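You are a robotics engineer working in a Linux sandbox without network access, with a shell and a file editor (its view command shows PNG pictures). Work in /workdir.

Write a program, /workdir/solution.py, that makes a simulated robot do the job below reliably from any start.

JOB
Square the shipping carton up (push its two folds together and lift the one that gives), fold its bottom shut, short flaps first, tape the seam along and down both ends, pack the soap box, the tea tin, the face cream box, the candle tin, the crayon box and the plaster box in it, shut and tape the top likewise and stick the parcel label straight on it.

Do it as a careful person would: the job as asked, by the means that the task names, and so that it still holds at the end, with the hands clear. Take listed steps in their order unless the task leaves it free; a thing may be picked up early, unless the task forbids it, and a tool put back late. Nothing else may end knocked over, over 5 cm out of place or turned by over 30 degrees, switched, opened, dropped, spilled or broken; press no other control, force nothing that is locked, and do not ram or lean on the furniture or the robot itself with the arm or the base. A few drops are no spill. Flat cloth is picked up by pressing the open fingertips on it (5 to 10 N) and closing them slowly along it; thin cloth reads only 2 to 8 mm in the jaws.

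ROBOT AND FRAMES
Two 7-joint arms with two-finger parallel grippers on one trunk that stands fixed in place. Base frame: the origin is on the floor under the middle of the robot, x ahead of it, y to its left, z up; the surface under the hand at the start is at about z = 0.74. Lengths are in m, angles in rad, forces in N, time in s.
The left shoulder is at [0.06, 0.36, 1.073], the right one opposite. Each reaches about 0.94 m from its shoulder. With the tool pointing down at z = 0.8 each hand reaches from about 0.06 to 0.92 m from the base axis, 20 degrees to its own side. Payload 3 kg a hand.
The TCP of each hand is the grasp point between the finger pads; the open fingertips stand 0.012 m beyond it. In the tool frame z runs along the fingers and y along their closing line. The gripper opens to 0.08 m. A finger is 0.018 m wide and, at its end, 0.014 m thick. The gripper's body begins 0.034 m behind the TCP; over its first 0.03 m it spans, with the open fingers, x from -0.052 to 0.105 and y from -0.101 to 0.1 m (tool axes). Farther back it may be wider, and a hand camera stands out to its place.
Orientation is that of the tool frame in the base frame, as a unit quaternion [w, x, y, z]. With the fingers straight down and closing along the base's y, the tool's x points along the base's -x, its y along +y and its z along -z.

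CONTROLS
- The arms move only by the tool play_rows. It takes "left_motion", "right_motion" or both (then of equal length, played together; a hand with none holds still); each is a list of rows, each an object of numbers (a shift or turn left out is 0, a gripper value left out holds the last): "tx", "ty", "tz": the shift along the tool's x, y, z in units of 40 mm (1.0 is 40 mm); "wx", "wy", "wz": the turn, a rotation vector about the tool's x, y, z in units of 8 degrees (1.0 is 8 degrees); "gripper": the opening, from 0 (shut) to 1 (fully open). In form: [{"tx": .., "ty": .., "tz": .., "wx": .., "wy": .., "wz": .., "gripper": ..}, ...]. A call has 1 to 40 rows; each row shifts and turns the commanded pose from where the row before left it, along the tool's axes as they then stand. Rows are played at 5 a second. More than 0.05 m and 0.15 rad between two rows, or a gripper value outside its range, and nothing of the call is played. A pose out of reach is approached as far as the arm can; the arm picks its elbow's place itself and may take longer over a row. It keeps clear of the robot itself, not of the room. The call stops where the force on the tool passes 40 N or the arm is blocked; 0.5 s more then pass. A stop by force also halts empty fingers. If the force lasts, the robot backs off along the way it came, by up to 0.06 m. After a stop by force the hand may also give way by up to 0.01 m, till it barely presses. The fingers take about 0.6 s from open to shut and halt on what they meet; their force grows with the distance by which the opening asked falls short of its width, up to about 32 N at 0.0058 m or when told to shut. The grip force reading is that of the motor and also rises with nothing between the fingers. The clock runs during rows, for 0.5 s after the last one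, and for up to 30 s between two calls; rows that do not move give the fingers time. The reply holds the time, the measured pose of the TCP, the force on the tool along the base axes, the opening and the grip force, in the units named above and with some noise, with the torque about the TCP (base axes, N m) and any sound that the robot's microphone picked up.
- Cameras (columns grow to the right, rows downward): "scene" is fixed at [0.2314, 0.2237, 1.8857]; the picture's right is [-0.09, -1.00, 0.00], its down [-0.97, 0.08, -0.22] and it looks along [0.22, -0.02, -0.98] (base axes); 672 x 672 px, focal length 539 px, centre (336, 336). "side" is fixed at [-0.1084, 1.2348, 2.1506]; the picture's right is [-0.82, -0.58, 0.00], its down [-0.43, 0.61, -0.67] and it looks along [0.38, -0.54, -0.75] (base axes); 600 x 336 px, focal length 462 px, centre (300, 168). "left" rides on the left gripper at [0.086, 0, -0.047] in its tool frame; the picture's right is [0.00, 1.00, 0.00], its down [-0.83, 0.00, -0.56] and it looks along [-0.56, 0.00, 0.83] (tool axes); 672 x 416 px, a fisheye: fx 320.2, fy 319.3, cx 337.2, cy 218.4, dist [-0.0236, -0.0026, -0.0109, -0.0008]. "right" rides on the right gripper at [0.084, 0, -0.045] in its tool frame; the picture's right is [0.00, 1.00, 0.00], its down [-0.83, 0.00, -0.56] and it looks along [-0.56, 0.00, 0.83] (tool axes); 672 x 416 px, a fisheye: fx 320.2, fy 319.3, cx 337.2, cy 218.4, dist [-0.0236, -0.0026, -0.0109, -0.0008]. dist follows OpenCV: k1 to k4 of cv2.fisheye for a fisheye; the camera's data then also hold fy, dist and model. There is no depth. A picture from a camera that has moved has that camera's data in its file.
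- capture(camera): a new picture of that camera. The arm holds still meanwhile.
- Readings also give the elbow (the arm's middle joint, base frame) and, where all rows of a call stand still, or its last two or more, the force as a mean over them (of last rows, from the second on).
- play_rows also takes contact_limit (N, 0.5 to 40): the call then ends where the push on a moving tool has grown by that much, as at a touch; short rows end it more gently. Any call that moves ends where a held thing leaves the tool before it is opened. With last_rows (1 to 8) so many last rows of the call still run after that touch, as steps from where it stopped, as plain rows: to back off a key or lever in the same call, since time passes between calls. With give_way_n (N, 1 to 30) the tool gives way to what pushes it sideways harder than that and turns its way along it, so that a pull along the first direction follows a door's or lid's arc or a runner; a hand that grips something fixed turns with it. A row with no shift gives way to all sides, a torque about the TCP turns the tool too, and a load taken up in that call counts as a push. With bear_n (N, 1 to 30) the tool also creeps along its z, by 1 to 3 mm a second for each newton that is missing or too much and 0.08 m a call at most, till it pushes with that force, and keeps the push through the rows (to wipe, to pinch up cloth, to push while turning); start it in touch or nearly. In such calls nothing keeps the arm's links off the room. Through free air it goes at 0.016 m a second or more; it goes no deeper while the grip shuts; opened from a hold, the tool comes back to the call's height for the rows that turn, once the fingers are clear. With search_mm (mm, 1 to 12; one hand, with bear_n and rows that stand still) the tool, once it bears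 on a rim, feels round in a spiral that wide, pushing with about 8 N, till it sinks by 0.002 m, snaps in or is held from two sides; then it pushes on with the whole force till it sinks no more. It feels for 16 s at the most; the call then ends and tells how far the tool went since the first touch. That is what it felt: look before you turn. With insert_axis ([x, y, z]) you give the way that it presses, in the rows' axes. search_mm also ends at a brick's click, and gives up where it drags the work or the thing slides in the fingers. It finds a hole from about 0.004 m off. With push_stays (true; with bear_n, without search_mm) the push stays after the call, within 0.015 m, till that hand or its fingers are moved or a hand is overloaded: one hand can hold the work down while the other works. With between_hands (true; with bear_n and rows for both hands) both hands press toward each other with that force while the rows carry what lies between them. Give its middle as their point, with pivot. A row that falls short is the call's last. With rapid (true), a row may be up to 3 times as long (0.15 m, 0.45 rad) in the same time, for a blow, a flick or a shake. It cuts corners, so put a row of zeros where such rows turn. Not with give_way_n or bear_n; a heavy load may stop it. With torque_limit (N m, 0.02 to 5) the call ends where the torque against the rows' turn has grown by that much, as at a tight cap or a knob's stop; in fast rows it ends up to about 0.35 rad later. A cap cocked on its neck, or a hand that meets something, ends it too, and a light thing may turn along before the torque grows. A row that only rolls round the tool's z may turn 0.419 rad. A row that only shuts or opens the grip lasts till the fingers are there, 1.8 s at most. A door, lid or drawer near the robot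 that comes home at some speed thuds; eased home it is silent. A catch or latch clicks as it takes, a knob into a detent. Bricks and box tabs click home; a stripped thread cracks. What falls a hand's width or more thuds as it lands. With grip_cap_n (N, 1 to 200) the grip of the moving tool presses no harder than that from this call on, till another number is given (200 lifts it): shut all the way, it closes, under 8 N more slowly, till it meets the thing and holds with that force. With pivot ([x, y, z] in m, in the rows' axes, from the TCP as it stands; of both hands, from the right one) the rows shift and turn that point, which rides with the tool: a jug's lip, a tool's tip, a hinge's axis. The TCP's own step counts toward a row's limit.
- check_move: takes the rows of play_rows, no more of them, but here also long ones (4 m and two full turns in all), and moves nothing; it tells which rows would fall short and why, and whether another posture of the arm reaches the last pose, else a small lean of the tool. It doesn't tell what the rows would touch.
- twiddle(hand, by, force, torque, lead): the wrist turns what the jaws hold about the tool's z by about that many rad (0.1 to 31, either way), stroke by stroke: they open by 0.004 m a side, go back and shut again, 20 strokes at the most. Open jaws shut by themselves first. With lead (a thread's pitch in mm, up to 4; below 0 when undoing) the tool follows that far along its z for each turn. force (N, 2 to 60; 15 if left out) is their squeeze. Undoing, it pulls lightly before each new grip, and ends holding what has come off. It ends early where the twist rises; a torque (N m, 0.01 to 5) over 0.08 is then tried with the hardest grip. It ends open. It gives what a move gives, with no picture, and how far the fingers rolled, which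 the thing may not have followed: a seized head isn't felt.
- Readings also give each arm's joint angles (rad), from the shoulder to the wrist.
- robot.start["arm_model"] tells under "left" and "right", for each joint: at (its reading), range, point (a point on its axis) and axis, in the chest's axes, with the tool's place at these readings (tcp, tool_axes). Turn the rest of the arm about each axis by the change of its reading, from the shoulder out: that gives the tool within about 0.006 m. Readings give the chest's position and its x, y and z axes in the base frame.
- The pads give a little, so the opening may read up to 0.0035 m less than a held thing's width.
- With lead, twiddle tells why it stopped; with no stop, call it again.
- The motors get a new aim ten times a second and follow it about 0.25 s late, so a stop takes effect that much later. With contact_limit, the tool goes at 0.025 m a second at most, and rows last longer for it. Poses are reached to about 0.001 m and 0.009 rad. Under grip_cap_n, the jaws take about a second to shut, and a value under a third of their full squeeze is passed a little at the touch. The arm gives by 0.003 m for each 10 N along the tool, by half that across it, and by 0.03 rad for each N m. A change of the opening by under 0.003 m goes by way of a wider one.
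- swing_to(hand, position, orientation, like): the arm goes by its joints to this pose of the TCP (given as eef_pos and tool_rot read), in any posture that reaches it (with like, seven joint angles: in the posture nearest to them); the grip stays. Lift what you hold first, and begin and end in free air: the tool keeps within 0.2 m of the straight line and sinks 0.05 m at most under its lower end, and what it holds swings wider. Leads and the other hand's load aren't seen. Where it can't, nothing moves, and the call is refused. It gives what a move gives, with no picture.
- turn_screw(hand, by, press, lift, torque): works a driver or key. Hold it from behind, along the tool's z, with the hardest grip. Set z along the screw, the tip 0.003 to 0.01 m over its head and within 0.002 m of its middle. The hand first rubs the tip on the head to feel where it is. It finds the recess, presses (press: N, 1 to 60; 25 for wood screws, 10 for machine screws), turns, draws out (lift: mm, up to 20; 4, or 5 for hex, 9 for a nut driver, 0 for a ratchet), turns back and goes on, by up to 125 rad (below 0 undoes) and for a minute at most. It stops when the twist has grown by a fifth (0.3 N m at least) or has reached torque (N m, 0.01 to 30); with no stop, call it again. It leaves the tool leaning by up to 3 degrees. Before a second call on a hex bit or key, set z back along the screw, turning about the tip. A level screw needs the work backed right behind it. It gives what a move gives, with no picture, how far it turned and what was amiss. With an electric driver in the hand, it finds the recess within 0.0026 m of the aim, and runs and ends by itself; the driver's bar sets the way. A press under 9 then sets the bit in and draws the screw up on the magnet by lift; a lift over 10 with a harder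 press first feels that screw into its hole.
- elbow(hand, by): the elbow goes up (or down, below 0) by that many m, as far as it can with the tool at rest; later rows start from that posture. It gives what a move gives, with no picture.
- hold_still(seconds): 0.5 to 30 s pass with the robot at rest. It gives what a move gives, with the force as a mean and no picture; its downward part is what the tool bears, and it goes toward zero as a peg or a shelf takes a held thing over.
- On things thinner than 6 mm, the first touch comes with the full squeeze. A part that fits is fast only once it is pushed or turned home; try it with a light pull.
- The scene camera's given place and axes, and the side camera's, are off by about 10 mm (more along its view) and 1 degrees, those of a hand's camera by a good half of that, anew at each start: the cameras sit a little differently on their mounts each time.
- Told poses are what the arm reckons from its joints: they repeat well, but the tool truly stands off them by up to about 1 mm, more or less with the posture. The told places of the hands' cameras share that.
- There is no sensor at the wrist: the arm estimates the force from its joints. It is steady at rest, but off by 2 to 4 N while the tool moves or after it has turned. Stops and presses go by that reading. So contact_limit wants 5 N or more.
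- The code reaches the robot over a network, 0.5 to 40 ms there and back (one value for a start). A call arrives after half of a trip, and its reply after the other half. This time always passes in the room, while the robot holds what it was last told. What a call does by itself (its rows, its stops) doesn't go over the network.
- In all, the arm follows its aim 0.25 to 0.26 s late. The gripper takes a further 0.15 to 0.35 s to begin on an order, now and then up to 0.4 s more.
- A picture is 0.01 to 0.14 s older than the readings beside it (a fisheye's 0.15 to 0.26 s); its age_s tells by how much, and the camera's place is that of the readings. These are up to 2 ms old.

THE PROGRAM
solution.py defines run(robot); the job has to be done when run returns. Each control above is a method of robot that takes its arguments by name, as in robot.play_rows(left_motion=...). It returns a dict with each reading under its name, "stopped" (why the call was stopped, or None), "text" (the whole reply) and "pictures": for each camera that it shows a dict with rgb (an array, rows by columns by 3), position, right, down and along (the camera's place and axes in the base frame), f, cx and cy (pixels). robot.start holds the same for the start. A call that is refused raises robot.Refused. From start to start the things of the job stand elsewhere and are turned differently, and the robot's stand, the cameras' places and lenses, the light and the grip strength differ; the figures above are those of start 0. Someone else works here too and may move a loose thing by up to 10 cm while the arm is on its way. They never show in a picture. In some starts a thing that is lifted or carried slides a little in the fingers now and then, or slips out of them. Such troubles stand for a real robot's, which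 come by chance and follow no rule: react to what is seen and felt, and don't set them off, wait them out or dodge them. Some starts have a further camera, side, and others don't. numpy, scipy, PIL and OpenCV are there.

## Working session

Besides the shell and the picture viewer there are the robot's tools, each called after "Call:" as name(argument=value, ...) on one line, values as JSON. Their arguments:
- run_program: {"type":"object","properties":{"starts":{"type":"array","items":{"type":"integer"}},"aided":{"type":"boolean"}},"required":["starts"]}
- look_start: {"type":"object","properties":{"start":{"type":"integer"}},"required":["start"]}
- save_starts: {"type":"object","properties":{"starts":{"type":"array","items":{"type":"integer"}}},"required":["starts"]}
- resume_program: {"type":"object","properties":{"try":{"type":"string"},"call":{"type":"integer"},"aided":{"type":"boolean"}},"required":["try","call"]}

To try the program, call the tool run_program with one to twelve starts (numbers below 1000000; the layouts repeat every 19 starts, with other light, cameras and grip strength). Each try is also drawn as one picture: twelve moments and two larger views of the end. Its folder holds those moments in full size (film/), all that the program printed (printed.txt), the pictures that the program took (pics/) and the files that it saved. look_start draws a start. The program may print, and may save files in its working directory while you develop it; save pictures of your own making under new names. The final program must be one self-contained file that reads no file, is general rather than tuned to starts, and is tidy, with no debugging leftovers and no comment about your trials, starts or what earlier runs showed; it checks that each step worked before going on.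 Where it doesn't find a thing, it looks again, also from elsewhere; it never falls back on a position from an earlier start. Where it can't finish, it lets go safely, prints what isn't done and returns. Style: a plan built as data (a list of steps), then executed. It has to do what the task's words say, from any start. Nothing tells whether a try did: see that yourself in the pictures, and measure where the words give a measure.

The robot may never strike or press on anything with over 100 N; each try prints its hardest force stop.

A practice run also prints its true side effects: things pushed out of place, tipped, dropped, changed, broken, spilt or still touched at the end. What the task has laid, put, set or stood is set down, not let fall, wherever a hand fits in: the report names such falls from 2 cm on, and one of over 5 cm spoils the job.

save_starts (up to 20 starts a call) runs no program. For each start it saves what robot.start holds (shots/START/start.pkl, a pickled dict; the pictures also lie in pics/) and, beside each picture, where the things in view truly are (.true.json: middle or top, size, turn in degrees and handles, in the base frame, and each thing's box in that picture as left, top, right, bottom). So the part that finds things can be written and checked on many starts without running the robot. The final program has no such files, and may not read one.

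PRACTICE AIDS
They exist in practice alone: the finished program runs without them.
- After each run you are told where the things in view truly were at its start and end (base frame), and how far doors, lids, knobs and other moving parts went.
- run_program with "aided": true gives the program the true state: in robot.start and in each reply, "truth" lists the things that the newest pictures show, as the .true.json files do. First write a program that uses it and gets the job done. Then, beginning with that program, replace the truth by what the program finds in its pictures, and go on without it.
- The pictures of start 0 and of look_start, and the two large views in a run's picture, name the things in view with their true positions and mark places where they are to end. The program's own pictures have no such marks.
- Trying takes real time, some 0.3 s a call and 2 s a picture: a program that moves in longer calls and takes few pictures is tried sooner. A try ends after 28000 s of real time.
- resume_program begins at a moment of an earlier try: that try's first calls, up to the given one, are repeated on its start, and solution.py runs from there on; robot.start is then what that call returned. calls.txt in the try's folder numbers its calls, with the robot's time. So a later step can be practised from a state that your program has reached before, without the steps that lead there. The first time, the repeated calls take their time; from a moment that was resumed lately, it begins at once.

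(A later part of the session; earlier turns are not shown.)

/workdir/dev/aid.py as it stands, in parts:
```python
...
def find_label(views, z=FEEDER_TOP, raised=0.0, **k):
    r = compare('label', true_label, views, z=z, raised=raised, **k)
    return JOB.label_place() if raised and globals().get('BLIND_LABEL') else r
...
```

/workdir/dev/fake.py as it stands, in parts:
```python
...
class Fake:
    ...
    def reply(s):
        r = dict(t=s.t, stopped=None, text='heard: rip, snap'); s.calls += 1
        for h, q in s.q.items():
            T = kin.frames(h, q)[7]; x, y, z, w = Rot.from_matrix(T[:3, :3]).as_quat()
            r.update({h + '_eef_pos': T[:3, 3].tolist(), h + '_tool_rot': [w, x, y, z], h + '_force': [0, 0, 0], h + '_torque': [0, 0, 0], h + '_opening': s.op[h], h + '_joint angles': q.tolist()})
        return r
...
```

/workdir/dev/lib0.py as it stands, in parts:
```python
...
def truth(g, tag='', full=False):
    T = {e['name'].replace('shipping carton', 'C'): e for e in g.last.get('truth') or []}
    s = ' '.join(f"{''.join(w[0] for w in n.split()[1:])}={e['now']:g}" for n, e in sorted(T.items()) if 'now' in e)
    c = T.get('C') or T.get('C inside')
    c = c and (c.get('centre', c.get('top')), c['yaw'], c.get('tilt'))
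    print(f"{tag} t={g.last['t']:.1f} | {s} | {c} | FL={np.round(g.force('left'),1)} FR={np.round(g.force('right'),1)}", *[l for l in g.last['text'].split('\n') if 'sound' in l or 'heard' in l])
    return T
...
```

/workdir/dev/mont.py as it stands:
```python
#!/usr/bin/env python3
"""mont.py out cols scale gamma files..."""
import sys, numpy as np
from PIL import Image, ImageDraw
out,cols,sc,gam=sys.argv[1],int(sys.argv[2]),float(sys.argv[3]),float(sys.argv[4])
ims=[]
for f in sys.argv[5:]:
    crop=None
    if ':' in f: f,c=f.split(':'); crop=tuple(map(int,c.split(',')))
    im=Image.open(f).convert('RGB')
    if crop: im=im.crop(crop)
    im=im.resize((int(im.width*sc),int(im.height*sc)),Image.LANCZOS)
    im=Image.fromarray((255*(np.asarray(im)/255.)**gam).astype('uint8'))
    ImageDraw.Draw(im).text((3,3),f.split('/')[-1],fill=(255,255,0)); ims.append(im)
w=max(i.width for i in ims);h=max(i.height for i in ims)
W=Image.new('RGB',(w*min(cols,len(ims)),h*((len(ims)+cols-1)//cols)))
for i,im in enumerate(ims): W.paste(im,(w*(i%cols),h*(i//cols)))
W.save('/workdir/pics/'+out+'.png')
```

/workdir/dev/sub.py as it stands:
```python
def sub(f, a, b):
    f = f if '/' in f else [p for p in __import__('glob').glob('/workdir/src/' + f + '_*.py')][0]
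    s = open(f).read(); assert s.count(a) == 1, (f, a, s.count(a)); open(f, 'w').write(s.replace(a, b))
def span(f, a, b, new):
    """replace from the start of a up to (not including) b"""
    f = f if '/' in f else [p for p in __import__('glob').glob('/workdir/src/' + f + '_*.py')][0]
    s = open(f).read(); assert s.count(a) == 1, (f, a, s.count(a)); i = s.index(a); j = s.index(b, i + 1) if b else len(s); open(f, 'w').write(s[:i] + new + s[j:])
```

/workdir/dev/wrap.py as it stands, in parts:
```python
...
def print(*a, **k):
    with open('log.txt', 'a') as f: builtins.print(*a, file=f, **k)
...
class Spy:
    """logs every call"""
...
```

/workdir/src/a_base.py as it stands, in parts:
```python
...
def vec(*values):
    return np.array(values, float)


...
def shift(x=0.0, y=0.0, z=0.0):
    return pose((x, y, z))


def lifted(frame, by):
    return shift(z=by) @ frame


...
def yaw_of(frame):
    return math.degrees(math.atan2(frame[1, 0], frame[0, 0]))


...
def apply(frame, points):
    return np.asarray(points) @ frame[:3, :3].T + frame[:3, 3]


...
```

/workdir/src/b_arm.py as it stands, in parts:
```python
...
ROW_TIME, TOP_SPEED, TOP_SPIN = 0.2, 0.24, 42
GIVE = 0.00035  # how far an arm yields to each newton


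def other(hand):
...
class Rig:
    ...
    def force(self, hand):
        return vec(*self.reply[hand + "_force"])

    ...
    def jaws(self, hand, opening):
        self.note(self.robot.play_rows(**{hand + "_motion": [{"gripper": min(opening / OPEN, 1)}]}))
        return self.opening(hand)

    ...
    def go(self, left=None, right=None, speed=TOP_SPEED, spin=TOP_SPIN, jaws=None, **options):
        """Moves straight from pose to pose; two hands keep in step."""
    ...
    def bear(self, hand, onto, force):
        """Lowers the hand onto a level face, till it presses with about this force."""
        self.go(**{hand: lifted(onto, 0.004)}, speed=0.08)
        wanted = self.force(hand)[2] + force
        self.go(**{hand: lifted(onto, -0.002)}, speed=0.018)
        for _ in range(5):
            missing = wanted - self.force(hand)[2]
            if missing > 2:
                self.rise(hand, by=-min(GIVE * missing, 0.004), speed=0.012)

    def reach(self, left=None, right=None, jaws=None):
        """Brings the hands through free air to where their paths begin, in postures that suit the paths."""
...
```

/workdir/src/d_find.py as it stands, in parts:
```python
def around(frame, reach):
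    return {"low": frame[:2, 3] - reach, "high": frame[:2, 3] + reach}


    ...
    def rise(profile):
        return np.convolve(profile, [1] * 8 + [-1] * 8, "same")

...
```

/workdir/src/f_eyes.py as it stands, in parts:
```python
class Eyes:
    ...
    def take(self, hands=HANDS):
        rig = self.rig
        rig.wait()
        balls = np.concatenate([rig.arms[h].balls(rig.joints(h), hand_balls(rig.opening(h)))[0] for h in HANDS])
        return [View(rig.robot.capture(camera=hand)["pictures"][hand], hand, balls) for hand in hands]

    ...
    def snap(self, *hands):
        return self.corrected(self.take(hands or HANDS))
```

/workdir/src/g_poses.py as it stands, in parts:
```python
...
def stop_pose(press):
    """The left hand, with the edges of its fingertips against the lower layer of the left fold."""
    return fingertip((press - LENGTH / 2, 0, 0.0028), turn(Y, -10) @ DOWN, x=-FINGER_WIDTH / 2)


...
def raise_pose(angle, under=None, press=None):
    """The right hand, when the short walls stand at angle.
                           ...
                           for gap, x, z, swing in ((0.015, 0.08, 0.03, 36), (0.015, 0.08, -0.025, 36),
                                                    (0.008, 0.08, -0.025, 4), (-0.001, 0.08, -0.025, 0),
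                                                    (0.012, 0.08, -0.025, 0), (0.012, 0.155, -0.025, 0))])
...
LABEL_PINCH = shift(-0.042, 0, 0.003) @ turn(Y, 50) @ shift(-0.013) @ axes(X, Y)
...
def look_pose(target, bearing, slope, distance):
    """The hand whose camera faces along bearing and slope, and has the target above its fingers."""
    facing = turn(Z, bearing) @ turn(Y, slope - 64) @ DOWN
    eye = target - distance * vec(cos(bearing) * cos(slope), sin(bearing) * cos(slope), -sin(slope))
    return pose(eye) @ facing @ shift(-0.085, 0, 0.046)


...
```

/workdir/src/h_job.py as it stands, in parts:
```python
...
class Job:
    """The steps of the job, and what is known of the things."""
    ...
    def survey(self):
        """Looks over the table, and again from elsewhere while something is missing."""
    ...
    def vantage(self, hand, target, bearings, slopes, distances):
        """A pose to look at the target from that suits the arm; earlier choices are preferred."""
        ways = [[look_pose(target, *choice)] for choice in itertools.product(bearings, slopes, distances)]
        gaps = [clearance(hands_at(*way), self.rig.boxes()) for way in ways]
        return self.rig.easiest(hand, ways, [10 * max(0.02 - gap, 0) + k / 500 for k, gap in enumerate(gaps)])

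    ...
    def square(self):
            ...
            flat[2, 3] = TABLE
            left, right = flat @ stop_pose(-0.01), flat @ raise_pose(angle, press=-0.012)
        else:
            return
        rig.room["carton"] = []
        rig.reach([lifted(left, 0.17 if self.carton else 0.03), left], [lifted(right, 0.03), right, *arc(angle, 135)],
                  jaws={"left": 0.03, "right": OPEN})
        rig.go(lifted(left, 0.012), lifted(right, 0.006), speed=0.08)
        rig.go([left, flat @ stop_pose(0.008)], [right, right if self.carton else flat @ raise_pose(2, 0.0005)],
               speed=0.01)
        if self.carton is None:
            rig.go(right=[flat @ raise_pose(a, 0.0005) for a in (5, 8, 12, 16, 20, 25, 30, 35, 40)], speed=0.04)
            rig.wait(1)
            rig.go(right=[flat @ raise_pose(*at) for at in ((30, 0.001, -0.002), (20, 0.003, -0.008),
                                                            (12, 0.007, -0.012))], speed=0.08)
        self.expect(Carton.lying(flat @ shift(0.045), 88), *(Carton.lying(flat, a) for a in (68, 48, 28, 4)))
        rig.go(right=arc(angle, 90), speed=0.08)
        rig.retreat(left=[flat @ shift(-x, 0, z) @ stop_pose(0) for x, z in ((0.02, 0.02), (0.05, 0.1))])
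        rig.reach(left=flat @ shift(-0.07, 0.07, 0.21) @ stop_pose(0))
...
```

```bash
cd /workdir; dev/sum 064; dev/lg 064_start45 33 33 | head -24; dev/lg 064_start44 9 12 | head -50
```

```text
--- 064_start42
0: LABEL (.721,-.429,11) err [-1. -0.] 0
2: CARTON (.549,.144,-90) sk 2 [0 0 0 0] moved [16. 1.] err [1. 0.] 0 0 0
12: TAPE [] 0000133333233333 999999999999 8888888877861000
32: TAPE [] 3333333333433444 999999999889 9888877778888886
33: LABEL (.722,-.429,11) err [-0. -0.] 0
34: LABEL (.567,-.010,-6) err [-3. 3.] 0
37: LABEL (.575,-.013,-5) err [1. 1.] 0
H I .86 .00 .46 .96 .43 .67 .00 .73 F 1q.48 20q.14 0q.52 0q.73 0q.48 1q.58 0q.70 1q.74
--- 064_start43
0: LABEL (.632,-.278,-0) err [0. 2.] 0
0: ITEM tea False truth [.773, .619, .765]
0: LABEL (.632,-.278,-0) err [0. 2.] 0
2: CARTON (.516,.244,-94) sk 3 [0 0 0 0] moved [19. 0.] err [ 0. -1.] 0 0 0
3: WAY right .26 2
11: WAY right .27 1
12: TAPE [] 0000023223333433 999999999999 9988878877760000
26: WAY left .27 2
32: TAPE [] 4434333333343444 999999999999 4898867788888877
33: LABEL (.634,-.278,-0) err [2. 2.] 0
34: LABEL (.515,.046,-2) err [-6. 3.] 0
37: LABEL (.518,.044,-2) err [-0. 1.] 0
H I .00 .83 .49 1.02 .46 .60 .72 F 21q.30 0q.50 1q.40 1q.60 0q.51 0q.76 0q.63
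--- 064_start44
0: LABEL (.533,-.379,0) err [1. 1.] 0
2: #38 play15 t=64.0 L(.449,.304,.754) F(1,-2,-1) o30.0 R(.455,-.100,.768) F(3,-0,1) o79.6 | STOP stopped in row 7 (left hand) at 40 N
2: WAY right .40 0
11: #179 play3 t=341.1 R(.435,-.241,.770) F(-1,0,-1) o22.0 M-.3 | C=226,179,857,-177,89 bluet@r=8,-0,0,17,2 STOP stopped in row 3 (right hand): the force on the tool changed by as much as wa
12: CARTON NOT SEEN; guess (.412,.139,14) sk 1 [90 90 90 90] truth (.190,.092,3) sk 2 [90 90 90 90]
12: CARTON NOT SEEN; guess (.412,.139,14) sk 1 [90 90 90 90] truth (.190,.092,3) sk 2 [90 90 90 90]
12: CARTON NOT SEEN; guess (.412,.139,14) sk 1 [90 90 90 90] truth (.190,.092,3) sk 2 [90 90 90 90]
12: CARTON NOT SEEN; guess (.412,.139,14) sk 1 [90 90 90 90] truth (.190,.092,3) sk 2 [90 90 90 90]
12: CARTON NOT SEEN; guess (.412,.139,14) sk 1 [90 90 90 90] truth (.190,.092,3) sk 2 [90 90 90 90]
12: CARTON NOT SEEN; guess (.412,.139,14) sk 1 [90 90 90 90] truth (.190,.092,3) sk 2 [90 90 90 89]
12: CARTON NOT SEEN; guess (.412,.139,14) sk 1 [90 90 90 90] truth (.190,.092,3) sk 2 [90 90 90 89]
12: CARTON NOT SEEN; guess (.412,.139,14) sk 1 [90 90 90 90] truth (.190,.092,3) sk 2 [90 90 89 89]
12: CARTON NOT SEEN; guess (.412,.139,14) sk 1 [90 90 90 90] truth (.190,.092,3) sk 2 [90 90 89 89]
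12: CARTON NOT SEEN; guess (.412,.139,14) sk 1 [90 90 90 90] truth (.190,.092,3) sk 2 [90 90 89 89]
12: CARTON NOT SEEN; guess (.412,.139,14) sk 1 [90 90 90 90] truth (.190,.092,3) sk 2 [90 90 89 89]
12: CARTON NOT SEEN; guess (.412,.139,14) sk 1 [90 90 90 90] truth (.190,.092,3) sk 2 [90 90 89 89]
12: CARTON NOT SEEN; guess (.412,.139,14) sk 1 [90 90 90 90] truth (.190,.092,3) sk 2 [90 90 89 89]
12: CARTON NOT SEEN; guess (.412,.139,14) sk 1 [90 90 90 90] truth (.190,.092,3) sk 2 [90 90 89 89]
12: CARTON NOT SEEN; guess (.412,.139,14) sk 1 [90 90 90 90] truth (.190,.092,3) sk 2 [90 90 89 89]
12: CARTON NOT SEEN; guess (.412,.139,14) sk 1 [90 90 90 90] truth (.190,.092,3) sk 2 [90 90 89 89]
12: CARTON NOT SEEN; guess (.412,.139,14) sk 1 [90 90 90 90] truth (.190,.092,3) sk 2 [90 90 89 88]
12: CARTON NOT SEEN; guess (.412,.139,14) sk 1 [90 90 90 90] truth (.190,.092,3) sk 2 [90 90 88 88]
12: CARTON NOT SEEN; guess (.412,.139,14) sk 1 [90 90 90 90] truth (.190,.092,3) sk 2 [90 90 88 88]
12: CARTON NOT SEEN; guess (.412,.139,14) sk 1 [90 90 90 90] truth (.190,.092,3) sk 2 [90 90 88 88]
H I F
--- 064_start45
0: LABEL (.611,-.375,-12) err [ 1. -1.] 0
2: CARTON (.413,.127,-84) sk 3 [0 0 0 0] moved [18. 1.] err [-0. -3.] 0 1 0
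12: TAPE [] 0000023344445556 889989999988 8877788877720000
26: #419 play2 t=706.3 L(.367,.114,.858) F(-1,0,2) o60.2 | C=409,211,792,10,90 plaste=435,89,756,-80,0 STOP stopped in row 2 (left hand) at 46 N
32: TAPE [] 1111111111222223 888889989988 8887877688888786
33: LABEL (.612,-.374,-12) err [2. 0.] 0
33: #487 play14 t=831.5 R(.526,-.356,.867) F(6,2,0) o.0 | parcel=586,-373,814,-105,0 STOP stopped in row 6 (right hand): the held thing left the tool; the commanded pose is now the measured 
33: LABEL (.587,-.373,-15) err [ 1. -0.] 0
33: #499 play14 t=858.9 R(.524,-.356,.842) F(3,2,2) o.0 | parcel@r=-0,24,50 STOP stopped in row 4 (right hand): the held thing left the tool; the commanded pose is now the measured one
33: LABEL False truth (.537,-.321,73)
33: LABEL False truth (.537,-.321,73)
33: WAY right 1.20 0
33: LABEL False truth (.537,-.321,73)
33: LABEL False truth (.537,-.321,73)
33: WAY right 1.20 0
H I .81 .33 1.06 .45 .05 .79 .68 F 0q.66 1q.53 0q.66 0q.50 20q.19 1q.75 1q.73
--- 064_start45
== 33 take the label (call 479,cpu 117,09:01)
 #480 play13 t=816.2 L(.403,.281,1.053) F(0,-1,-1) o79.9 R(.603,-.366,.970) F(-1,-2,0) o36.0 | 
LABEL (.612,-.374,-12) err [2. 0.] 0
 #483 play39 t=826.6 R(.522,-.356,.891) F(6,0,-0) o36.0 | 
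 #484 play2 t=827.5 R(.523,-.355,.831) F(5,2,0) o36.0 | 
 #485 play3 t=828.6 R(.562,-.364,.830) F(5,2,-1) o36.0 | 
 #486 play1 t=829.8 R(.562,-.364,.830) F(2,-0,0) o4.1 | parcel@r=-1,36,45 
 #487 play14 t=831.5 R(.526,-.356,.867) F(6,2,0) o.0 | parcel=586,-373,814,-105,0 STOP stopped in row 6 (right hand): the held thing left the tool; the commanded pose is now the measured one
 #488 play1 t=832.2 L(.405,.279,1.054) F(-0,0,2) o79.9 | 
TROUBLE take_label:2082>go:479
Trouble in the step 'take the label': stopped in row 6 (right hand): the held thing left the tool; the commanded pose is now the measured one
 #490 play1 t=832.9 L(.405,.279,1.069) F(0,-1,1) o79.9 | 
== 33 take the label (call 490,cpu 117,09:01)
 #491 play1 t=834.1 R(.527,-.355,.866) F(5,1,1) o36.0 | 
 #492 play39 t=843.2 L(.405,.278,1.053) F(1,0,2) o79.9 R(.604,-.366,.966) F(-1,-1,-0) o36.0 | 
LABEL (.587,-.373,-15) err [ 1. -0.] 0
 #495 play39 t=852.9 R(.501,-.349,.888) F(6,1,1) o36.0 | 
 #496 play2 t=854.0 R(.500,-.349,.827) F(5,1,1) o36.0 | 
 #497 play3 t=855.1 R(.538,-.361,.827) F(5,2,0) o36.0 | 
 #498 play1 t=857.8 R(.539,-.360,.828) F(7,2,1) o4.8 | 
 #499 play14 t=858.9 R(.524,-.356,.842) F(3,2,2) o.0 | parcel@r=-0,24,50 STOP stopped in row 4 (right hand): the held thing left the tool; the commanded pose is now the measured one
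 #500 play1 t=859.8 L(.405,.279,1.054) F(1,-0,0) o79.9 | 
TROUBLE take_label:2082>go:479
--- 064_start44
== 9 start the tape on the bottom's far end (call 149,cpu 65,08:46)
 #150 play12 t=282.4 R(.589,.064,1.144) F(-0,-3,-6) o22.0 M-.1 | bluet@r=27,1,-23,18,33 
 #151 play10 t=285.0 R(.587,.070,1.088) F(-1,-5,-6) o22.0 M-.1 | bluet@r=32,1,-4,18,0 
 #152 play2 t=286.0 R(.585,.078,1.088) F(2,-6,-6) o22.0 M-.3 | bluet@r=31,1,0,18,-7 
 #153 play10 t=288.5 R(.678,.223,1.020) F(-0,-6,-3) o22.0 M-.4 | 
 #154 play28 t=294.6 R(.552,.192,1.144) F(2,-2,-2) o22.8 M-.9 | bluet@r=27,-0,-0,21,-6 heard: rip 
 #155 play2 t=295.5 R(.552,.191,1.148) F(1,-2,-2) o22.4 M-.3 | 
== 10 tape the bottom's seam and near end (call 155,cpu 65,08:47)
 #156 play1 t=296.3 R(.552,.190,1.148) F(1,-2,-1) o22.4 M-.3 | 
 #157 play2 t=297.2 R(.552,.191,1.148) F(3,-1,11) o22.4 M-.6 | 
 #158 play6 t=298.9 R(.543,.188,1.110) F(6,-2,-4) o36.0 | bluet@r=25,-14,-1,49,-6 heard: rip 
 #159 play2 t=299.8 L(.363,.134,.963) F(-1,1,-1) o60.0 | C=252,192,870,-165,87 bluet@r=21,-0,-1,18,-6 
WAY left .05 swings 1 [ .6 -.3 .1 2.8 0. .7 .8] [-.7 -.8 .9 2.9 1.5 1.2 -2.1]
 #160 play1 t=301.4 L(.363,.135,1.003) F(-0,-0,-2) o80.0 | C=249,191,869,-165,87 
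 #161 swin t=305.9 L(.394,.209,1.016) F(-2,-3,2) o80.0 | C=243,191,865,-166,86 
 #162 play1 t=306.6 L(.394,.209,.976) F(0,-3,-0) o80.0 | C=241,190,864,-166,86 
 #163 play2 t=307.6 L(.394,.210,.951) F(3,-0,6) o79.2 | C=237,188,863,-167,86 
 #164 play2 t=308.5 L(.395,.210,.946) F(4,-1,10) o79.2 | 
 #165 play2 t=309.4 L(.396,.211,.944) F(6,-0,16) o78.4 | 
 #166 play2 t=310.3 L(.396,.211,.939) F(6,1,14) o78.4 | 
 #167 play2 t=311.2 L(.397,.211,.936) F(8,2,16) o78.0 | 
 #168 play2 t=312.2 L(.397,.212,.933) F(10,1,18) o77.6 | C=235,188,862,-167,86 
 #169 play2 t=313.1 L(.397,.212,.931) F(10,3,20) o77.6 | 
 #170 play25 t=318.6 R(.161,.090,1.104) F(-0,0,-2) o26.4 M-.6 | C=234,185,862,-168,86 bluet@r=17,-4,-0,33,-6 heard: rip,rip 
 #171 play15 t=322.1 R(.133,.082,1.017) F(2,1,-1) o28.0 M-.9 | bluet@r=17,-5,0,38,-6 heard: rip 
 #172 play9 t=324.5 R(.193,.098,1.069) F(-1,-0,-2) o28.4 M-.5 | heard: rip,snap 
 #173 play5 t=326.0 R(.203,.100,1.170) F(1,-1,-6) o24.0 M.1 | C=232,183,863,-168,87 bluet@r=12,2,-1,7,-6 heard: rip 
 #174 play3 t=327.1 L(.378,.268,1.025) F(-2,-2,0) o80.0 | C=234,189,861,-168,85 
== 11 put the tape gun back (call 174,cpu 66,08:48)
WAY right .14 swings 2 [ 1.1 -.5 -.1 2.7 2.1 .9 .3] [ .3 -0. 0. 2.7 0. .4 .3]
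 #175 play1 t=331.1 R(.203,.100,1.211) F(0,-1,-5) o23.6 M.1 | bluet@r=12,2,0,10,-5 
 #176 swin t=334.0 R(.373,-.025,1.149) F(0,3,-7) o22.0 M.2 | C=232,188,859,-170,86 bluet@r=7,-0,-6,17,54 heard: snap 
 #177 swin t=335.4 R(.435,-.241,.905) F(1,2,-2) o22.0 M-.2 | C=229,183,858,-174,87 
 #178 play1 t=336.3 R(.435,-.241,.865) F(-1,1,-3) o22.0 M.0 | C=228,178,857,-177,89 bluet@r=9,-0,-3,18,37 
 #179 play3 t=341.1 R(.435,-.241,.770) F(-1,0,-1) o22.0 M-.3 | C=226,179,857,-177,89 bluet@r=8,-0,0,17,2 STOP stopped in row 3 (right hand): the force on the tool changed by as much as was asked; the 
 #180 play1 t=342.1 R(.435,-.241,.769) F(1,0,0) o44.8 | bluet=427,-242,769,0,0 
 #181 play2 t=343.1 R(.436,-.241,.839) F(-1,-1,-0) o44.8 | 
== 12 check the bottom's tape (call 181,cpu 69,08:48)
 #182 play9 t=345.6 L(.398,.299,1.137) F(0,-0,0) o80.0 R(.336,.002,1.138) F(0,3,-2) o44.8 | C=223,179,855,-177,89 
CARTON NOT SEEN; guess (.412,.139,14) sk 1 [90 90 90 90] truth (.190,.092,3) sk 2 [90 90 90 90]
WAY left .03 swings 1 [-.8 -.9 .6 2.5 .8 1.6 -2. ] [ .5 -.8 -0. 2.3 0. 1.6 -.3]
 #186 play1 t=350.1 L(.398,.298,1.177) F(0,-2,0) o80.0 | 
 #187 swin t=353.0 L(.326,.225,1.292) F(1,-0,-0) o80.0 | 
 #188 play1 t=353.7 L(.326,.225,1.252) F(2,-1,2) o80.0 | 
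 #189 play3 t=354.9 R(.330,.053,1.252) F(-0,-1,-2) o44.8 | 
CARTON NOT SEEN; guess (.412,.139,14) sk 1 [90 90 90 90] truth (.190,.092,3) sk 2 [90 90 90 90]
 #193 play4 t=359.7 L(.367,.309,1.226) F(0,-2,3) o80.0 | 
 #194 play4 t=361.0 R(.371,-.031,1.226) F(0,2,0) o44.8 | 
CARTON NOT SEEN; guess (.412,.139,14) sk 1 [90 90 90 90] truth (.190,.092,3) sk 2 [90 90 90 90]
```

```bash
cd /workdir && dev/lg 064_start44 1 2 | cut -c1-170 | head -48; for r in 063_start38 063_start39 064_start42; do dev/lg $r 2 2 | grep -B1 -m1 play15 | cut -c1-170; done; dev/lg 064_start45 26 26 | grep -B3 -A1 STOP| cut -c1-170; grep -h -B7 "FINGERS 2[01]" runs/06[34]*/log.txt | grep "ITEM\|=.*=" | cut -c1-150
```

```text
--- 064_start44
== 1 make room round the flat carton (call 20,cpu 17,08:38)
 #21 play9 t=37.2 L(.473,.194,.967) F(1,-2,3) o4.0 R(.472,-.006,.965) F(2,4,3) o3.6 | 
FLAT (.484,.161,-90) err [1. 1.] 0
 #25 play4 t=42.0 L(.472,.190,.779) F(-1,-2,0) o4.0 R(.470,-.009,.777) F(1,4,0) o3.6 | 
 #26 play4 t=43.3 L(.472,.189,.765) F(0,-3,5) o4.0 R(.471,-.008,.767) F(0,3,13) o3.6 | 
 #27 play5 t=44.8 L(.440,.193,.766) F(4,-3,6) o4.4 R(.440,-.006,.767) F(6,2,10) o2.8 | C=450,163,742,-89,0 
 #28 play2 t=45.9 L(.438,.193,.824) F(0,-1,1) o4.0 R(.436,-.005,.822) F(1,5,0) o3.6 | 
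 #29 play11 t=48.6 L(.450,.264,.974) F(-1,-2,-0) o30.0 R(.400,-.065,.988) F(2,2,1) o79.6 | 
FLAT (.451,.163,-89) err [ 2. -0.] 0
== 2 square the carton up (call 32,cpu 21,08:39)
WAY right .19 swings 0
WAY left .04 swings 1 [-.4 -.4 .6 2.7 .5 .8 -1.8] [-.6 .3 .6 2.7 -.1 .1 -1.5]
 #33 play5 t=56.9 R(.455,-.100,.796) F(1,1,1) o79.6 | 
 #34 play1 t=57.8 L(.450,.265,1.014) F(1,-3,1) o30.0 | 
 #35 swin t=59.7 L(.449,.303,.824) F(1,-2,2) o30.0 | 
 #36 play1 t=61.2 L(.449,.303,.783) F(-1,-2,1) o30.0 | 
 #37 play2 t=62.1 L(.448,.304,.766) F(1,-1,2) o30.0 R(.456,-.100,.773) F(1,0,2) o79.6 | 
 #38 play15 t=64.0 L(.449,.304,.754) F(1,-2,-1) o30.0 R(.455,-.100,.768) F(3,-0,1) o79.6 | STOP stopped in row 7 (left hand): the force on the tool passed its limit at 40
TROUBLE square:1623>go:479
Trouble in the step 'square the carton up': stopped in row 7 (left hand): the force on the tool passed its limit at 40 N
 #40 play1 t=65.2 L(.449,.303,.754) F(1,-2,-1) o40.0 | 
 #41 play13 t=68.3 L(.449,.303,.953) F(1,-3,-0) o40.0 R(.455,-.101,.968) F(1,1,-1) o79.6 | 
== 1 make room round the flat carton (call 41,cpu 25,08:39)
 #42 play11 t=71.7 L(.440,.191,.967) F(1,-3,-0) o4.0 R(.439,-.008,.967) F(1,0,1) o3.2 | 
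FLAT (.360,.162,-89) err [-89. -1.] 0
 #46 play5 t=76.0 L(.352,.190,.780) F(2,-1,1) o4.0 R(.350,-.008,.778) F(1,4,2) o3.2 | 
 #47 play4 t=77.4 L(.352,.191,.767) F(0,-2,8) o3.2 R(.349,-.009,.766) F(-2,0,15) o3.2 | 
 #48 play10 t=79.9 L(.439,.192,.765) F(-4,2,10) o2.8 R(.434,-.007,.766) F(-4,2,13) o2.8 | C=537,163,742,-90,0 
 #49 play2 t=80.8 L(.440,.191,.823) F(2,-2,0) o4.0 R(.436,-.007,.822) F(2,2,1) o3.2 | 
 #50 play11 t=83.5 L(.450,.263,.973) F(0,-2,1) o30.0 R(.399,-.067,.988) F(3,1,1) o80.0 | 
FLAT (.540,.166,-90) err [2. 3.] 0
TROUBLE lay_out:1601
Trouble in the step 'make room round the flat carton': the flat carton has not followed the hands
 #55 play1 t=87.4 L(.451,.263,.973) F(1,-2,1) o40.0 | 
 #56 play7 t=89.3 L(.451,.263,1.069) F(0,-2,-1) o40.0 R(.399,-.067,1.070) F(-1,-0,-0) o80.0 | 
== 1 make room round the flat carton (call 56,cpu 29,08:40)
 #57 play11 t=92.9 L(.526,.195,.964) F(-1,-3,1) o4.0 R(.525,-.004,.967) F(1,4,0) o4.0 | 
FLAT (.538,.163,-91) err [0. 0.] 0
 #61 play4 t=97.2 L(.525,.192,.776) F(1,-2,2) o4.0 R(.523,-.007,.779) F(0,3,0) o4.0 | 
 #62 play4 t=98.5 L(.525,.192,.764) F(-1,-2,13) o4.0 R(.523,-.007,.767) F(-3,0,12) o4.0 | 
 #63 play10 t=101.0 L(.441,.185,.765) F(5,-1,8) o4.0 R(.439,-.015,.767) F(3,4,8) o3.6 | C=453,155,742,-90,0 
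 #64 play2 t=101.9 L(.439,.185,.822) F(0,-3,-2) o4.0 R(.436,-.014,.823) F(2,4,-0) o4.0 | 
WAY left .03 swings 1 [-.7 .4 1. 2.6 0. .5 -1.3] [ .1 -.3 .1 2.7 .3 .7 -1.6]
 #65 play11 t=104.9 R(.399,-.073,.989) F(0,1,-1) o79.6 | 
 #66 play1 t=106.1 L(.439,.184,.862) F(2,-3,2) o30.0 | 
 #67 swin t=108.7 L(.450,.257,1.013) F(1,-3,0) o30.0 | 
 #68 play1 t=109.4 L(.449,.257,.973) F(0,-1,1) o30.0 | 
 #37 play2 t=64.1 L(.472,.391,.765) F(-0,1,3) o30.0 R(.430,-.011,.774) F(-2,0,0) o79.6 | 
 #38 play15 t=67.6 L(.472,.377,.754) F(1,14,4) o30.0 R(.432,-.003,.766) F(-2,-13,2) o80.0 | C=456,248,742,-96,0 
 #37 play2 t=63.4 L(.450,.347,.765) F(-1,1,0) o30.1 R(.553,-.043,.773) F(3,-1,-1) o79.6 | 
 #38 play15 t=66.0 L(.452,.342,.754) F(-0,1,0) o30.1 R(.552,-.040,.767) F(4,-1,-2) o79.6 | STOP stopped in row 11 (left hand): the force on the tool passed its limit at 4
 #34 play2 t=49.2 L(.596,.318,.764) F(-2,3,3) o29.7 R(.589,-.087,.773) F(1,0,-0) o80.0 | 
 #35 play15 t=52.8 L(.596,.304,.754) F(-3,14,8) o29.7 R(.590,-.079,.767) F(0,-11,-0) o80.0 | 
 #416 play14 t=703.6 L(.365,.121,.868) F(3,3,2) o60.2 | ftf=78 ltf=90 
 #417 play1 t=704.3 L(.365,.116,.863) F(-4,3,2) o60.5 | ftf=84 facec=331,149,768,86,0 candle=417,165,760,179,0 crayon=344,72,757,-79,0 
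 #418 play2 t=705.2 L(.365,.115,.857) F(-2,0,3) o60.5 | ftf=90 
 #419 play2 t=706.3 L(.367,.114,.858) F(-1,0,2) o60.2 | C=409,211,792,10,90 plaste=435,89,756,-80,0 STOP stopped in row 2 (left hand): the force on the tool passed its li
TROUBLE fold_long:1800>bear:497
ITEM tea  (0.476,0.531,-15) err [1. 1. 0.] 0
  #275 play1 t=494.3 L(0.480,0.523,0.823) F(-1,-0,1) o63.8 | teati=500,525,765,144,0 
  #276 play1 t=496.1 L(0.479,0.523,0.801) F(-1,0,2) o63.7 | teati=514,523,765,143,0 STOP stopped in row 1 (left hand): the force on the tool changed b
ITEM tea  (0.767,0.505,-15) err [3. 1. 0.] 0
  #212 play1 t=375.3 L(0.765,0.497,0.822) F(0,1,1) o64.0 | teati=704,500,765,29,0 
  #213 play1 t=377.7 L(0.765,0.497,0.777) F(-1,-2,-1) o64.0 | teati=669,497,765,30,0 
ITEM soap (0.706,0.692,136) err [-0. -1.  0.] 1
  #258 play1 t=494.1 L(0.701,0.699,0.812) F(1,1,0) o62.0 | soapb=702,672,758,-44,0 
  #259 play1 t=496.1 L(0.701,0.699,0.785) F(-0,-1,2) o62.0 | soapb=701,663,758,-43,0 STOP stopped in row 1 (left hand): the force on the tool changed 
ITEM cray (0.572,0.507,34) err [-1. -3.  0.] 0
  #295 play1 t=511.6 L(0.580,0.512,0.804) F(1,2,3) o58.6 | crayon=613,483,754,-147,0 
  #296 play1 t=513.7 L(0.579,0.511,0.776) F(1,-2,-0) o58.6 | crayon=618,480,754,-146,0 STOP stopped in row 1 (left hand): the force on the tool change
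```

```bash
cd /workdir && for d in runs/06[34]*; do echo -n "$(basename $d): "; awk '/^== /{k=$2; if(k==29) printf " || "} (k==9||k==10||k==29||k==30) && /bluet@r/{s=$0; sub(/.*bluet@r=/,"",s); split(s,a,/[, ]/); printf "%s,%s,%s ", a[1],a[3],a[5]}' $d/log.txt; echo; done; cat dev/wrap.py | head -70
```

```text
063_start38: 38,-14,-15 36,-15,-13  || 38,-15,-16 36,-15,-14 
063_start39: 36,-14,-15 36,-15,-14  || 38,-15,-16 38,-16,-14 
063_start40: 39,-20,-8 39,-14,-14 37,-15,-14 35,-14,-15 33,-15,-14 
063_start41: 28,-6,40 25,9,9 23,12,1 20,12,0 19,12,1 17,12,1 15,12,1  || 39,-15,-14 35,-15,-16 34,-16,-14 
064_start42: 40,-16,-14 38,-16,-14 36,-15,-16 33,-16,-14  || 40,-18,-6 40,-14,-13 36,-15,-13 34,-15,-11 
064_start43: 39,-15,-13 39,-15,-15 38,-15,-14  || 41,-15,-14 39,-15,-15 37,-15,-15 36,-16,-14 
064_start44: 27,-23,33 32,-4,0 31,0,-7 27,-0,-6 25,-1,-6 21,-1,-6 17,-0,-6 17,0,-6 12,-1,-6 
064_start45: 39,-19,-11 39,-17,-14 38,-16,-15 36,-16,-15  || 41,-12,-13 40,-13,-12 


# ============================================================ dev only
import builtins, pickle, time, traceback, base64, zlib
np.set_printoptions(suppress=True, linewidth=200, precision=4)
def print(*a, **k):
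    with open('log.txt', 'a') as f: builtins.print(*a, file=f, **k)
def xyyaw(f): return f"({f[0,3]:.3f},{f[1,3]:.3f},{yaw_of(f):.0f})"
class Spy:
    """logs every call"""
    def __init__(self, robot, n=0):
        self._r, self.start, self.Refused = robot, robot.start, robot.Refused
        self.truth = {e['name']: e for e in robot.start.get('truth') or []}; self.last = robot.start; self.n = n; self.shots = 0; self.was = {}
    def state(self, r):
        T = {n.replace('shipping carton', 'C'): e for n, e in self.truth.items()}; new = {}
        for n, e in sorted(T.items()):
            if 'now' in e and n not in ('C back wall', 'C right wall'): new[''.join(w[0] for w in n.split()[1:])] = (vec(e['now']), 1.5)
        if 'C' in T: new['C'] = (vec(*vec(*T['C']['centre']) * 1000, T['C']['yaw'], T['C']['tilt']), 1.5)
        for n, e in T.items():
            if n[0] != 'C' and 'centre' in e:
                p = vec(*e.get('handles', [e['centre']])[0]); held = False
                for h in HANDS:
                    w, x, y, z = r[h + '_tool_rot']; R = Rotation.from_quat([x, y, z, w]).inv(); d = R.apply(p - r[h + '_eef_pos'])
                    if norm(d) < .075 and r[h + '_gripper_force'] > 12: new[n[:6] + '@' + h[0]] = (np.r_[d * 1000, R.apply(vec(*e['centre']) - r[h + '_eef_pos'])[1:] * 1000 if 'gun' in n else []], 2.5); held = True
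                if not held: new[n[:6]] = (vec(*p * 1000, e['yaw'], e['tilt']), 2.5)
        out = []
        for k, (v, tol) in new.items():
            if k not in self.was and '@' not in k and k != 'C': self.was[k] = v
            elif k not in self.was or np.abs(self.was[k] - v).max() > tol: self.was[k] = v; out.append(k.replace(' ', '') + '=' + ','.join(f'{x:.0f}' for x in v))
        return ' '.join(out)
    def __getattr__(self, name):
        def call(**kw):
            r = getattr(self._r, name)(**kw); self.n += 1
            if r.get('truth'): self.truth = {e['name']: e for e in r['truth']}
            if name == 'capture': self.shots += 1; return r
            self.last = r
            hs = [h for h in HANDS if h + '_motion' in kw or kw.get('hand') == h] or HANDS
            rows = max([len(v) for k, v in kw.items() if k.endswith('_motion')] or [0])
            f = lambda v, n: ','.join(f'{x:.{n}f}' for x in v)
            print(f"  #{self.n} {name[:4]}{rows or ''} t={r['t']:.1f}", *[f"{h[0].upper()}({f(r[h + '_eef_pos'], 3)}) F({f(r[h + '_force'], 0)}) o{r[h + '_opening'] * 1000:.1f}{' M%.1f' % r[h + '_torque'][1] if .02 < r[h + '_opening'] < .029 else ''}" for h in hs], '|', self.state(r),
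                  *[l for l in r['text'].split('\n') if l.startswith('heard')], ('STOP ' + r['stopped'][:110]) if r['stopped'] else '')
            return r
        return call
def room_from(table, tray, leaflet, gun, label):
    return {"table": [Box(table, (0, 0.6, -0.1), (0.8, -TABLE_WIDTH, 0))], **furniture(table), "tray": tray_boxes(tray), "leaflet": leaflet_boxes(leaflet), "gun": gun_boxes(gun), "feeder": feeder_boxes(label)}
```

```bash
cd /workdir && cat > /tmp/e.py <<'E'
exec(open('dev/sub.py').read())
sub('b','''        self.go(**{hand: lifted(onto, -0.002)}, speed=0.018)
        for _ in range(5):
            missing = wanted - self.force(hand)[2]
            if missing > 2:
                self.rise(hand, by=-min(GIVE * missing, 0.004), speed=0.012)''','''        self.go(**{hand: lifted(onto, -0.002)}, speed=0.015, contact_limit=JOLT)
        for _ in range(5):
            missing = wanted - self.force(hand)[2]
            if missing > 2:
                self.rise(hand, by=-min(GIVE * missing, 0.004), speed=0.012, contact_limit=JOLT)''')
sub('b','''GIVE = 0.00035  # how far an arm yields to each newton
''','''GIVE = 0.00035  # how far an arm yields to each newton
JOLT = 35  # a touch of so many newtons ends a move that is meant to press
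''')
sub('h','''        rig.go([left, flat @ stop_pose(0.008)], [right, right if self.carton else flat @ raise_pose(2, 0.0005)],
               speed=0.01)
''','''        for lift in (0.0005, 0.0012, 0.0019):  # higher, if the fingertips catch on the table
            if rig.go(lifted(np.array([left, flat @ stop_pose(0.008)]), lift),
                      [right, right if self.carton else flat @ raise_pose(2, 0.0005)], speed=0.01, contact_limit=JOLT):
                break
''')
sub('g','(-0.001, 0.08, -0.025, 0)','(0.002, 0.08, -0.025, 0)')
E
python3 /tmp/e.py; cat > dev/x_label.py <<'E'
def run(robot):
    global SPY, JOB, STEP, LABEL_PINCH
    SPY = Spy(robot); JOB = job = Job(SPY); STEP = 0; rig = job.rig
    job.survey()
    rig.reach(right=look_pose(job.label[:3, 3], -45, 64, 0.22), jaws={"right": 0.036})
    L = job.label = find_label(job.eyes.snap("right"), **around(job.label, 0.2))
    print(SPY.truth.get('parcel label'), SPY.truth.get('label feeder'))
    over, before, grip = (L @ shift(x, 0, z) @ LABEL_PINCH for x, z in ((-0.04, 0.06), (-0.04, 0), (0, 0)))
    rig.reach(right=[over, before, grip])
    rig.go(right=before)
    rig.reach(left=job.vantage('left', apply(L, (-.04, 0, 0)), yaw_of(L) + vec(-100, -110, -90), (25, 32, 40), (.2, .25, .3)))
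    job.eyes.take(['left'])
    rig.go(right=grip, speed=0.08); job.eyes.take(['left'])
    rig.jaws("right", 0); job.eyes.take(); print(rig.reply['right_gripper_force'])
    for d in (.006, .012, .024, .04, .07):
        try: rig.go(right=L @ shift(-d, 0, d) @ LABEL_PINCH, speed=.06)
        except Trouble: pass
        job.eyes.take(['left'])
E
./build dev/wrap.py dev/aid.py dev/x_label.py
```

```text
2350 solution.py
```

Call:
run_program(starts=[45,43], aided=true)

```text
start 45: the program ran to its end; ended at 62 s after 50 calls; force stops 0; side effects: parcel label is still touched; picture: runs/065_start45/film.png
truly, at the start (base frame, m): shipping carton middle [0.531, 0.157, 0.742], turned -74.0 degrees; soap box middle [0.704, 0.499, 0.758], turned -141.0 degrees; shipping carton inside top [0.488, 0.145, 0.828], turned -74.0 degrees; tea tin middle [0.623, 0.44, 0.765], turned -124.0 degrees; face cream box middle [0.543, 0.381, 0.765], turned -148.0 degrees; candle tin middle [0.653, 0.569, 0.761], turned -179.0 degrees; crayon box middle [0.573, 0.51, 0.754], turned -146.0 degrees; plaster box middle [0.492, 0.451, 0.757], turned -140.0 degrees; parcel label middle [0.61, -0.374, 0.815], turned -102.0 degrees; shipping carton back bottom flap middle [0.486, -0.032, 0.752], turned to 0.0 degrees (shut 90.0, open 0.0); shipping carton back wall middle [0.577, -0.007, 0.752], turned to 178.0 degrees (shut 90.0, open 0.0); shipping carton front bottom flap middle [0.441, 0.132, 0.742], turned to 0.0 degrees (shut 90.0, open 0.0); shipping carton left bottom flap middle [0.435, 0.167, 0.749], turned to 0.0 degrees (shut 90.0, open 0.0); shipping carton left wall middle [0.522, 0.191, 0.749], turned to 2.0 degrees (shut 90.0, open 0.0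); shipping carton back top flap middle [0.667, 0.018, 0.752], turned to 0.0 degrees (shut 90.0, open 0.0); blue tape gun middle [0.542, -0.2, 0.769], turned 1.0 degrees
truly, at the end (base frame, m): shipping carton middle [0.531, 0.157, 0.742], turned -74.0 degrees; soap box middle [0.704, 0.499, 0.758], turned -141.0 degrees; shipping carton inside top [0.488, 0.145, 0.828], turned -74.0 degrees; tea tin middle [0.623, 0.44, 0.765], turned -124.0 degrees; face cream box middle [0.543, 0.381, 0.765], turned -148.0 degrees; candle tin middle [0.653, 0.569, 0.761], turned -179.0 degrees; crayon box middle [0.573, 0.51, 0.754], turned -146.0 degrees; plaster box middle [0.492, 0.451, 0.757], turned -140.0 degrees; parcel label middle [0.525, -0.356, 0.847], turned -102.0 degrees; label feeder middle [0.635, -0.379, 0.777], turned -102.0 degrees; blue tape gun middle [0.542, -0.2, 0.769], turned 1.0 degrees; shipping carton back wall middle [0.577, -0.007, 0.752], turned to 178.0 degrees (shut 90.0, open 0.0); shipping carton back bottom flap middle [0.486, -0.032, 0.752], turned to 0.0 degrees (shut 90.0, open 0.0); carton leaflet middle [0.846, -0.057, 0.873], turned -93.0 degrees; shipping carton back top flap middle [0.667, 0.018, 0.752], turned to 0.0 degrees (shut 90.0, open 0.0); labelled carton middle [0.33, -0.7, 0.945], turned 178.0 degrees
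truly, parts that move: shipping carton back bottom flap turns from 90 (shut) to 0 (open) degrees: 0 at the start, 0 to 0 on the way, 0 at the end; shipping carton back wall turns from 90 (shut) to 0 (open) degrees: 178 at the start, 178 to 178 on the way, 178 at the end; shipping carton front bottom flap turns from 90 (shut) to 0 (open) degrees: 0 at the start, 0 to 0 on the way, 0 at the end; shipping carton left bottom flap turns from 90 (shut) to 0 (open) degrees: 0 at the start, 0 to 0 on the way, 0 at the end; shipping carton left wall turns from 90 (shut) to 0 (open) degrees: 2 at the start, 2 to 2 on the way, 2 at the end; shipping carton back top flap turns from 90 (shut) to 0 (open) degrees: 0 at the start, 0 to 0 on the way, 0 at the end; shipping carton left top flap turns from 90 (shut) to 0 (open) degrees: 0 at the start, 0 to 0 on the way, 0 at the end; shipping carton front top flap turns from 90 (shut) to 0 (open) degrees: 0 at the start, 0 to 0 on the way, 0 at the end

start 43: the program ran to its end; ended at 107 s after 75 calls; force stops 0; side effects: parcel label is still touched; picture: runs/065_start43/film.png
truly, at the start (base frame, m): shipping carton middle [0.583, 0.26, 0.742], turned -90.0 degrees; soap box middle [0.706, 0.693, 0.758], turned -45.0 degrees; shipping carton inside top [0.538, 0.26, 0.828], turned -90.0 degrees; tea tin middle [0.773, 0.619, 0.765], turned -28.0 degrees; face cream box middle [0.84, 0.545, 0.765], turned -52.0 degrees; candle tin middle [0.642, 0.635, 0.761], turned -83.0 degrees; crayon box middle [0.709, 0.561, 0.754], turned -50.0 degrees; plaster box middle [0.776, 0.487, 0.757], turned -44.0 degrees; parcel label middle [0.632, -0.28, 0.815], turned -90.0 degrees; shipping carton back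 bottom flap middle [0.489, 0.09, 0.752], turned to 0.0 degrees (shut 90.0, open 0.0); shipping carton back wall middle [0.583, 0.09, 0.752], turned to 178.0 degrees (shut 90.0, open 0.0); blue tape gun middle [0.598, -0.125, 0.769], turned 0.0 degrees; shipping carton back top flap middle [0.677, 0.09, 0.752], turned to 0.0 degrees (shut 90.0, open 0.0); shipping carton front bottom flap middle [0.489, 0.26, 0.742], turned to 0.0 degrees (shut 90.0, open 0.0); shipping carton left bottom flap middle [0.493, 0.295, 0.749], turned to 0.0 degrees (shut 90.0, open 0.0); shipping carton left wall middle [0.583, 0.295, 0.749], turned to 2.0 degrees (shut 90.0, open 0.0)
truly, at the end (base frame, m): soap box middle [0.706, 0.693, 0.758], turned -45.0 degrees; shipping carton inside top [0.538, 0.26, 0.828], turned -90.0 degrees; tea tin middle [0.773, 0.619, 0.765], turned -28.0 degrees; face cream box middle [0.84, 0.545, 0.765], turned -52.0 degrees; candle tin middle [0.642, 0.635, 0.761], turned -83.0 degrees; crayon box middle [0.709, 0.561, 0.754], turned -50.0 degrees; plaster box middle [0.776, 0.487, 0.757], turned -44.0 degrees; parcel label middle [0.546, -0.28, 0.85], turned -90.0 degrees; blue tape gun middle [0.598, -0.125, 0.769], turned 0.0 degrees; label feeder middle [0.658, -0.28, 0.777], turned -90.0 degrees; shipping carton back wall middle [0.583, 0.09, 0.752], turned to 178.0 degrees (shut 90.0, open 0.0); shipping carton back top flap middle [0.677, 0.09, 0.752], turned to 0.0 degrees (shut 90.0, open 0.0); shipping carton back bottom flap middle [0.489, 0.09, 0.752], turned to 0.0 degrees (shut 90.0, open 0.0); labelled carton middle [0.38, -0.6, 0.945], turned 178.0 degrees
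truly, parts that move: shipping carton back bottom flap turns from 90 (shut) to 0 (open) degrees: 0 at the start, 0 to 0 on the way, 0 at the end; shipping carton back wall turns from 90 (shut) to 0 (open) degrees: 178 at the start, 178 to 178 on the way, 178 at the end; shipping carton back top flap turns from 90 (shut) to 0 (open) degrees: 0 at the start, 0 to 0 on the way, 0 at the end; shipping carton front bottom flap turns from 90 (shut) to 0 (open) degrees: 0 at the start, 0 to 0 on the way, 0 at the end; shipping carton left bottom flap turns from 90 (shut) to 0 (open) degrees: 0 at the start, 0 to 0 on the way, 0 at the end; shipping carton left wall turns from 90 (shut) to 0 (open) degrees: 2 at the start, 2 to 2 on the way, 2 at the end; shipping carton left top flap turns from 90 (shut) to 0 (open) degrees: 0 at the start, 0 to 0 on the way, 0 at the end; shipping carton front top flap turns from 90 (shut) to 0 (open) degrees: 0 at the start, 0 to 0 on the way, 0 at the end
```

```bash
cd /workdir; for s in 45 43; do tail -22 runs/065_start$s/log.txt | grep -v "hold\|swin" | cut -c1-250 | sed 's/0\././g'; done; P=runs/065_start45/pics; F=($(ls $P/*left.png | tail -8)); Q=runs/065_start43/pics; G=($(ls $Q/*left.png | tail -8)); C=:256,50,416,170; python3 dev/mont.py m 3 2.6 0.7 ${F[1]}$C ${F[2]}$C ${F[4]}$C ${G[1]}$C ${G[2]}$C ${G[4]}$C
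```

```text
LABEL (.611,-.374,-12) err [1. .] 0
{'name': 'parcel label', 'centre': [.61, -.374, .815], 'size': [.076, .114, .0], 'yaw': -102.0, 'tilt': 0, 'foot_top_z': [.814, .816]} {'name': 'label feeder', 'centre': [.636, -.379, .777], 'size': [.12, .118, .075], 'yaw': -102.0, 'ti
  #24 play39 t=42.1 R(.522,-.356,.888) F(4,3,0) o35.8 |  
  #25 play2 t=43.2 R(.523,-.355,.827) F(5,2,-0) o35.8 |  
  #26 play12 t=46.2 L(.606,-.284,.917) F(1,1,4) o79.9 |  
  #29 play3 t=48.4 R(.562,-.364,.827) F(4,3,0) o35.8 |  
  #32 play1 t=5.7 R(.560,-.363,.834) F(-2,3,18) o5.0 | parcel@r=-0,33,43 
37.2
  #36 play1 t=52.5 R(.562,-.364,.838) F(16,2,8) o3.1 |  
  #39 play1 t=54.3 R(.556,-.362,.842) F(11,1,12) o.2 | parcel@r=-0,29,44 label=632,-378,782,-102,5 
  #42 play2 t=56.3 R(.539,-.359,.852) F(7,4,0) o.2 | parcel@r=0,27,48 
  #45 play2 t=58.3 R(.523,-.356,.868) F(5,3,0) o.2 | parcel@r=-0,21,53 
  #48 play4 t=6.7 R(.493,-.349,.898) F(4,2,-1) o.2 | parcel@r=-0,-13,59 
  #47 play1 t=83.6 R(.625,-.270,1.006) F(-2,-1,-1) o36.2 |  
  #49 play1 t=88.0 R(.544,-.280,.887) F(-2,-0,1) o36.2 |  
  #50 play2 t=88.9 R(.544,-.279,.828) F(-2,-2,3) o36.2 |  
  #51 play11 t=91.9 L(.609,-.193,.916) F(1,2,-1) o8.0 |  
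  #54 play3 t=94.1 R(.584,-.279,.827) F(-2,-0,2) o36.2 |  
  #57 play1 t=96.2 R(.585,-.279,.835) F(-1,-1,20) o4.3 | parcel@r=-1,31,39 
32.4
  #61 play1 t=98.0 R(.583,-.279,.839) F(10,-1,14) o1.8 | parcel@r=-1,31,30 
  #64 play1 t=99.8 R(.574,-.279,.843) F(6,-3,11) o.4 | parcel@r=-0,28,20 
  #67 play2 t=101.7 R(.560,-.279,.852) F(-3,-0,1) o.2 | parcel@r=-1,29,45 
  #70 play2 t=103.7 R(.544,-.279,.868) F(-3,-1,1) o.2 | parcel@r=-1,20,51 
  #73 play4 t=106.0 R(.514,-.279,.898) F(-0,-0,1) o.2 | parcel@r=-1,-11,56 
```

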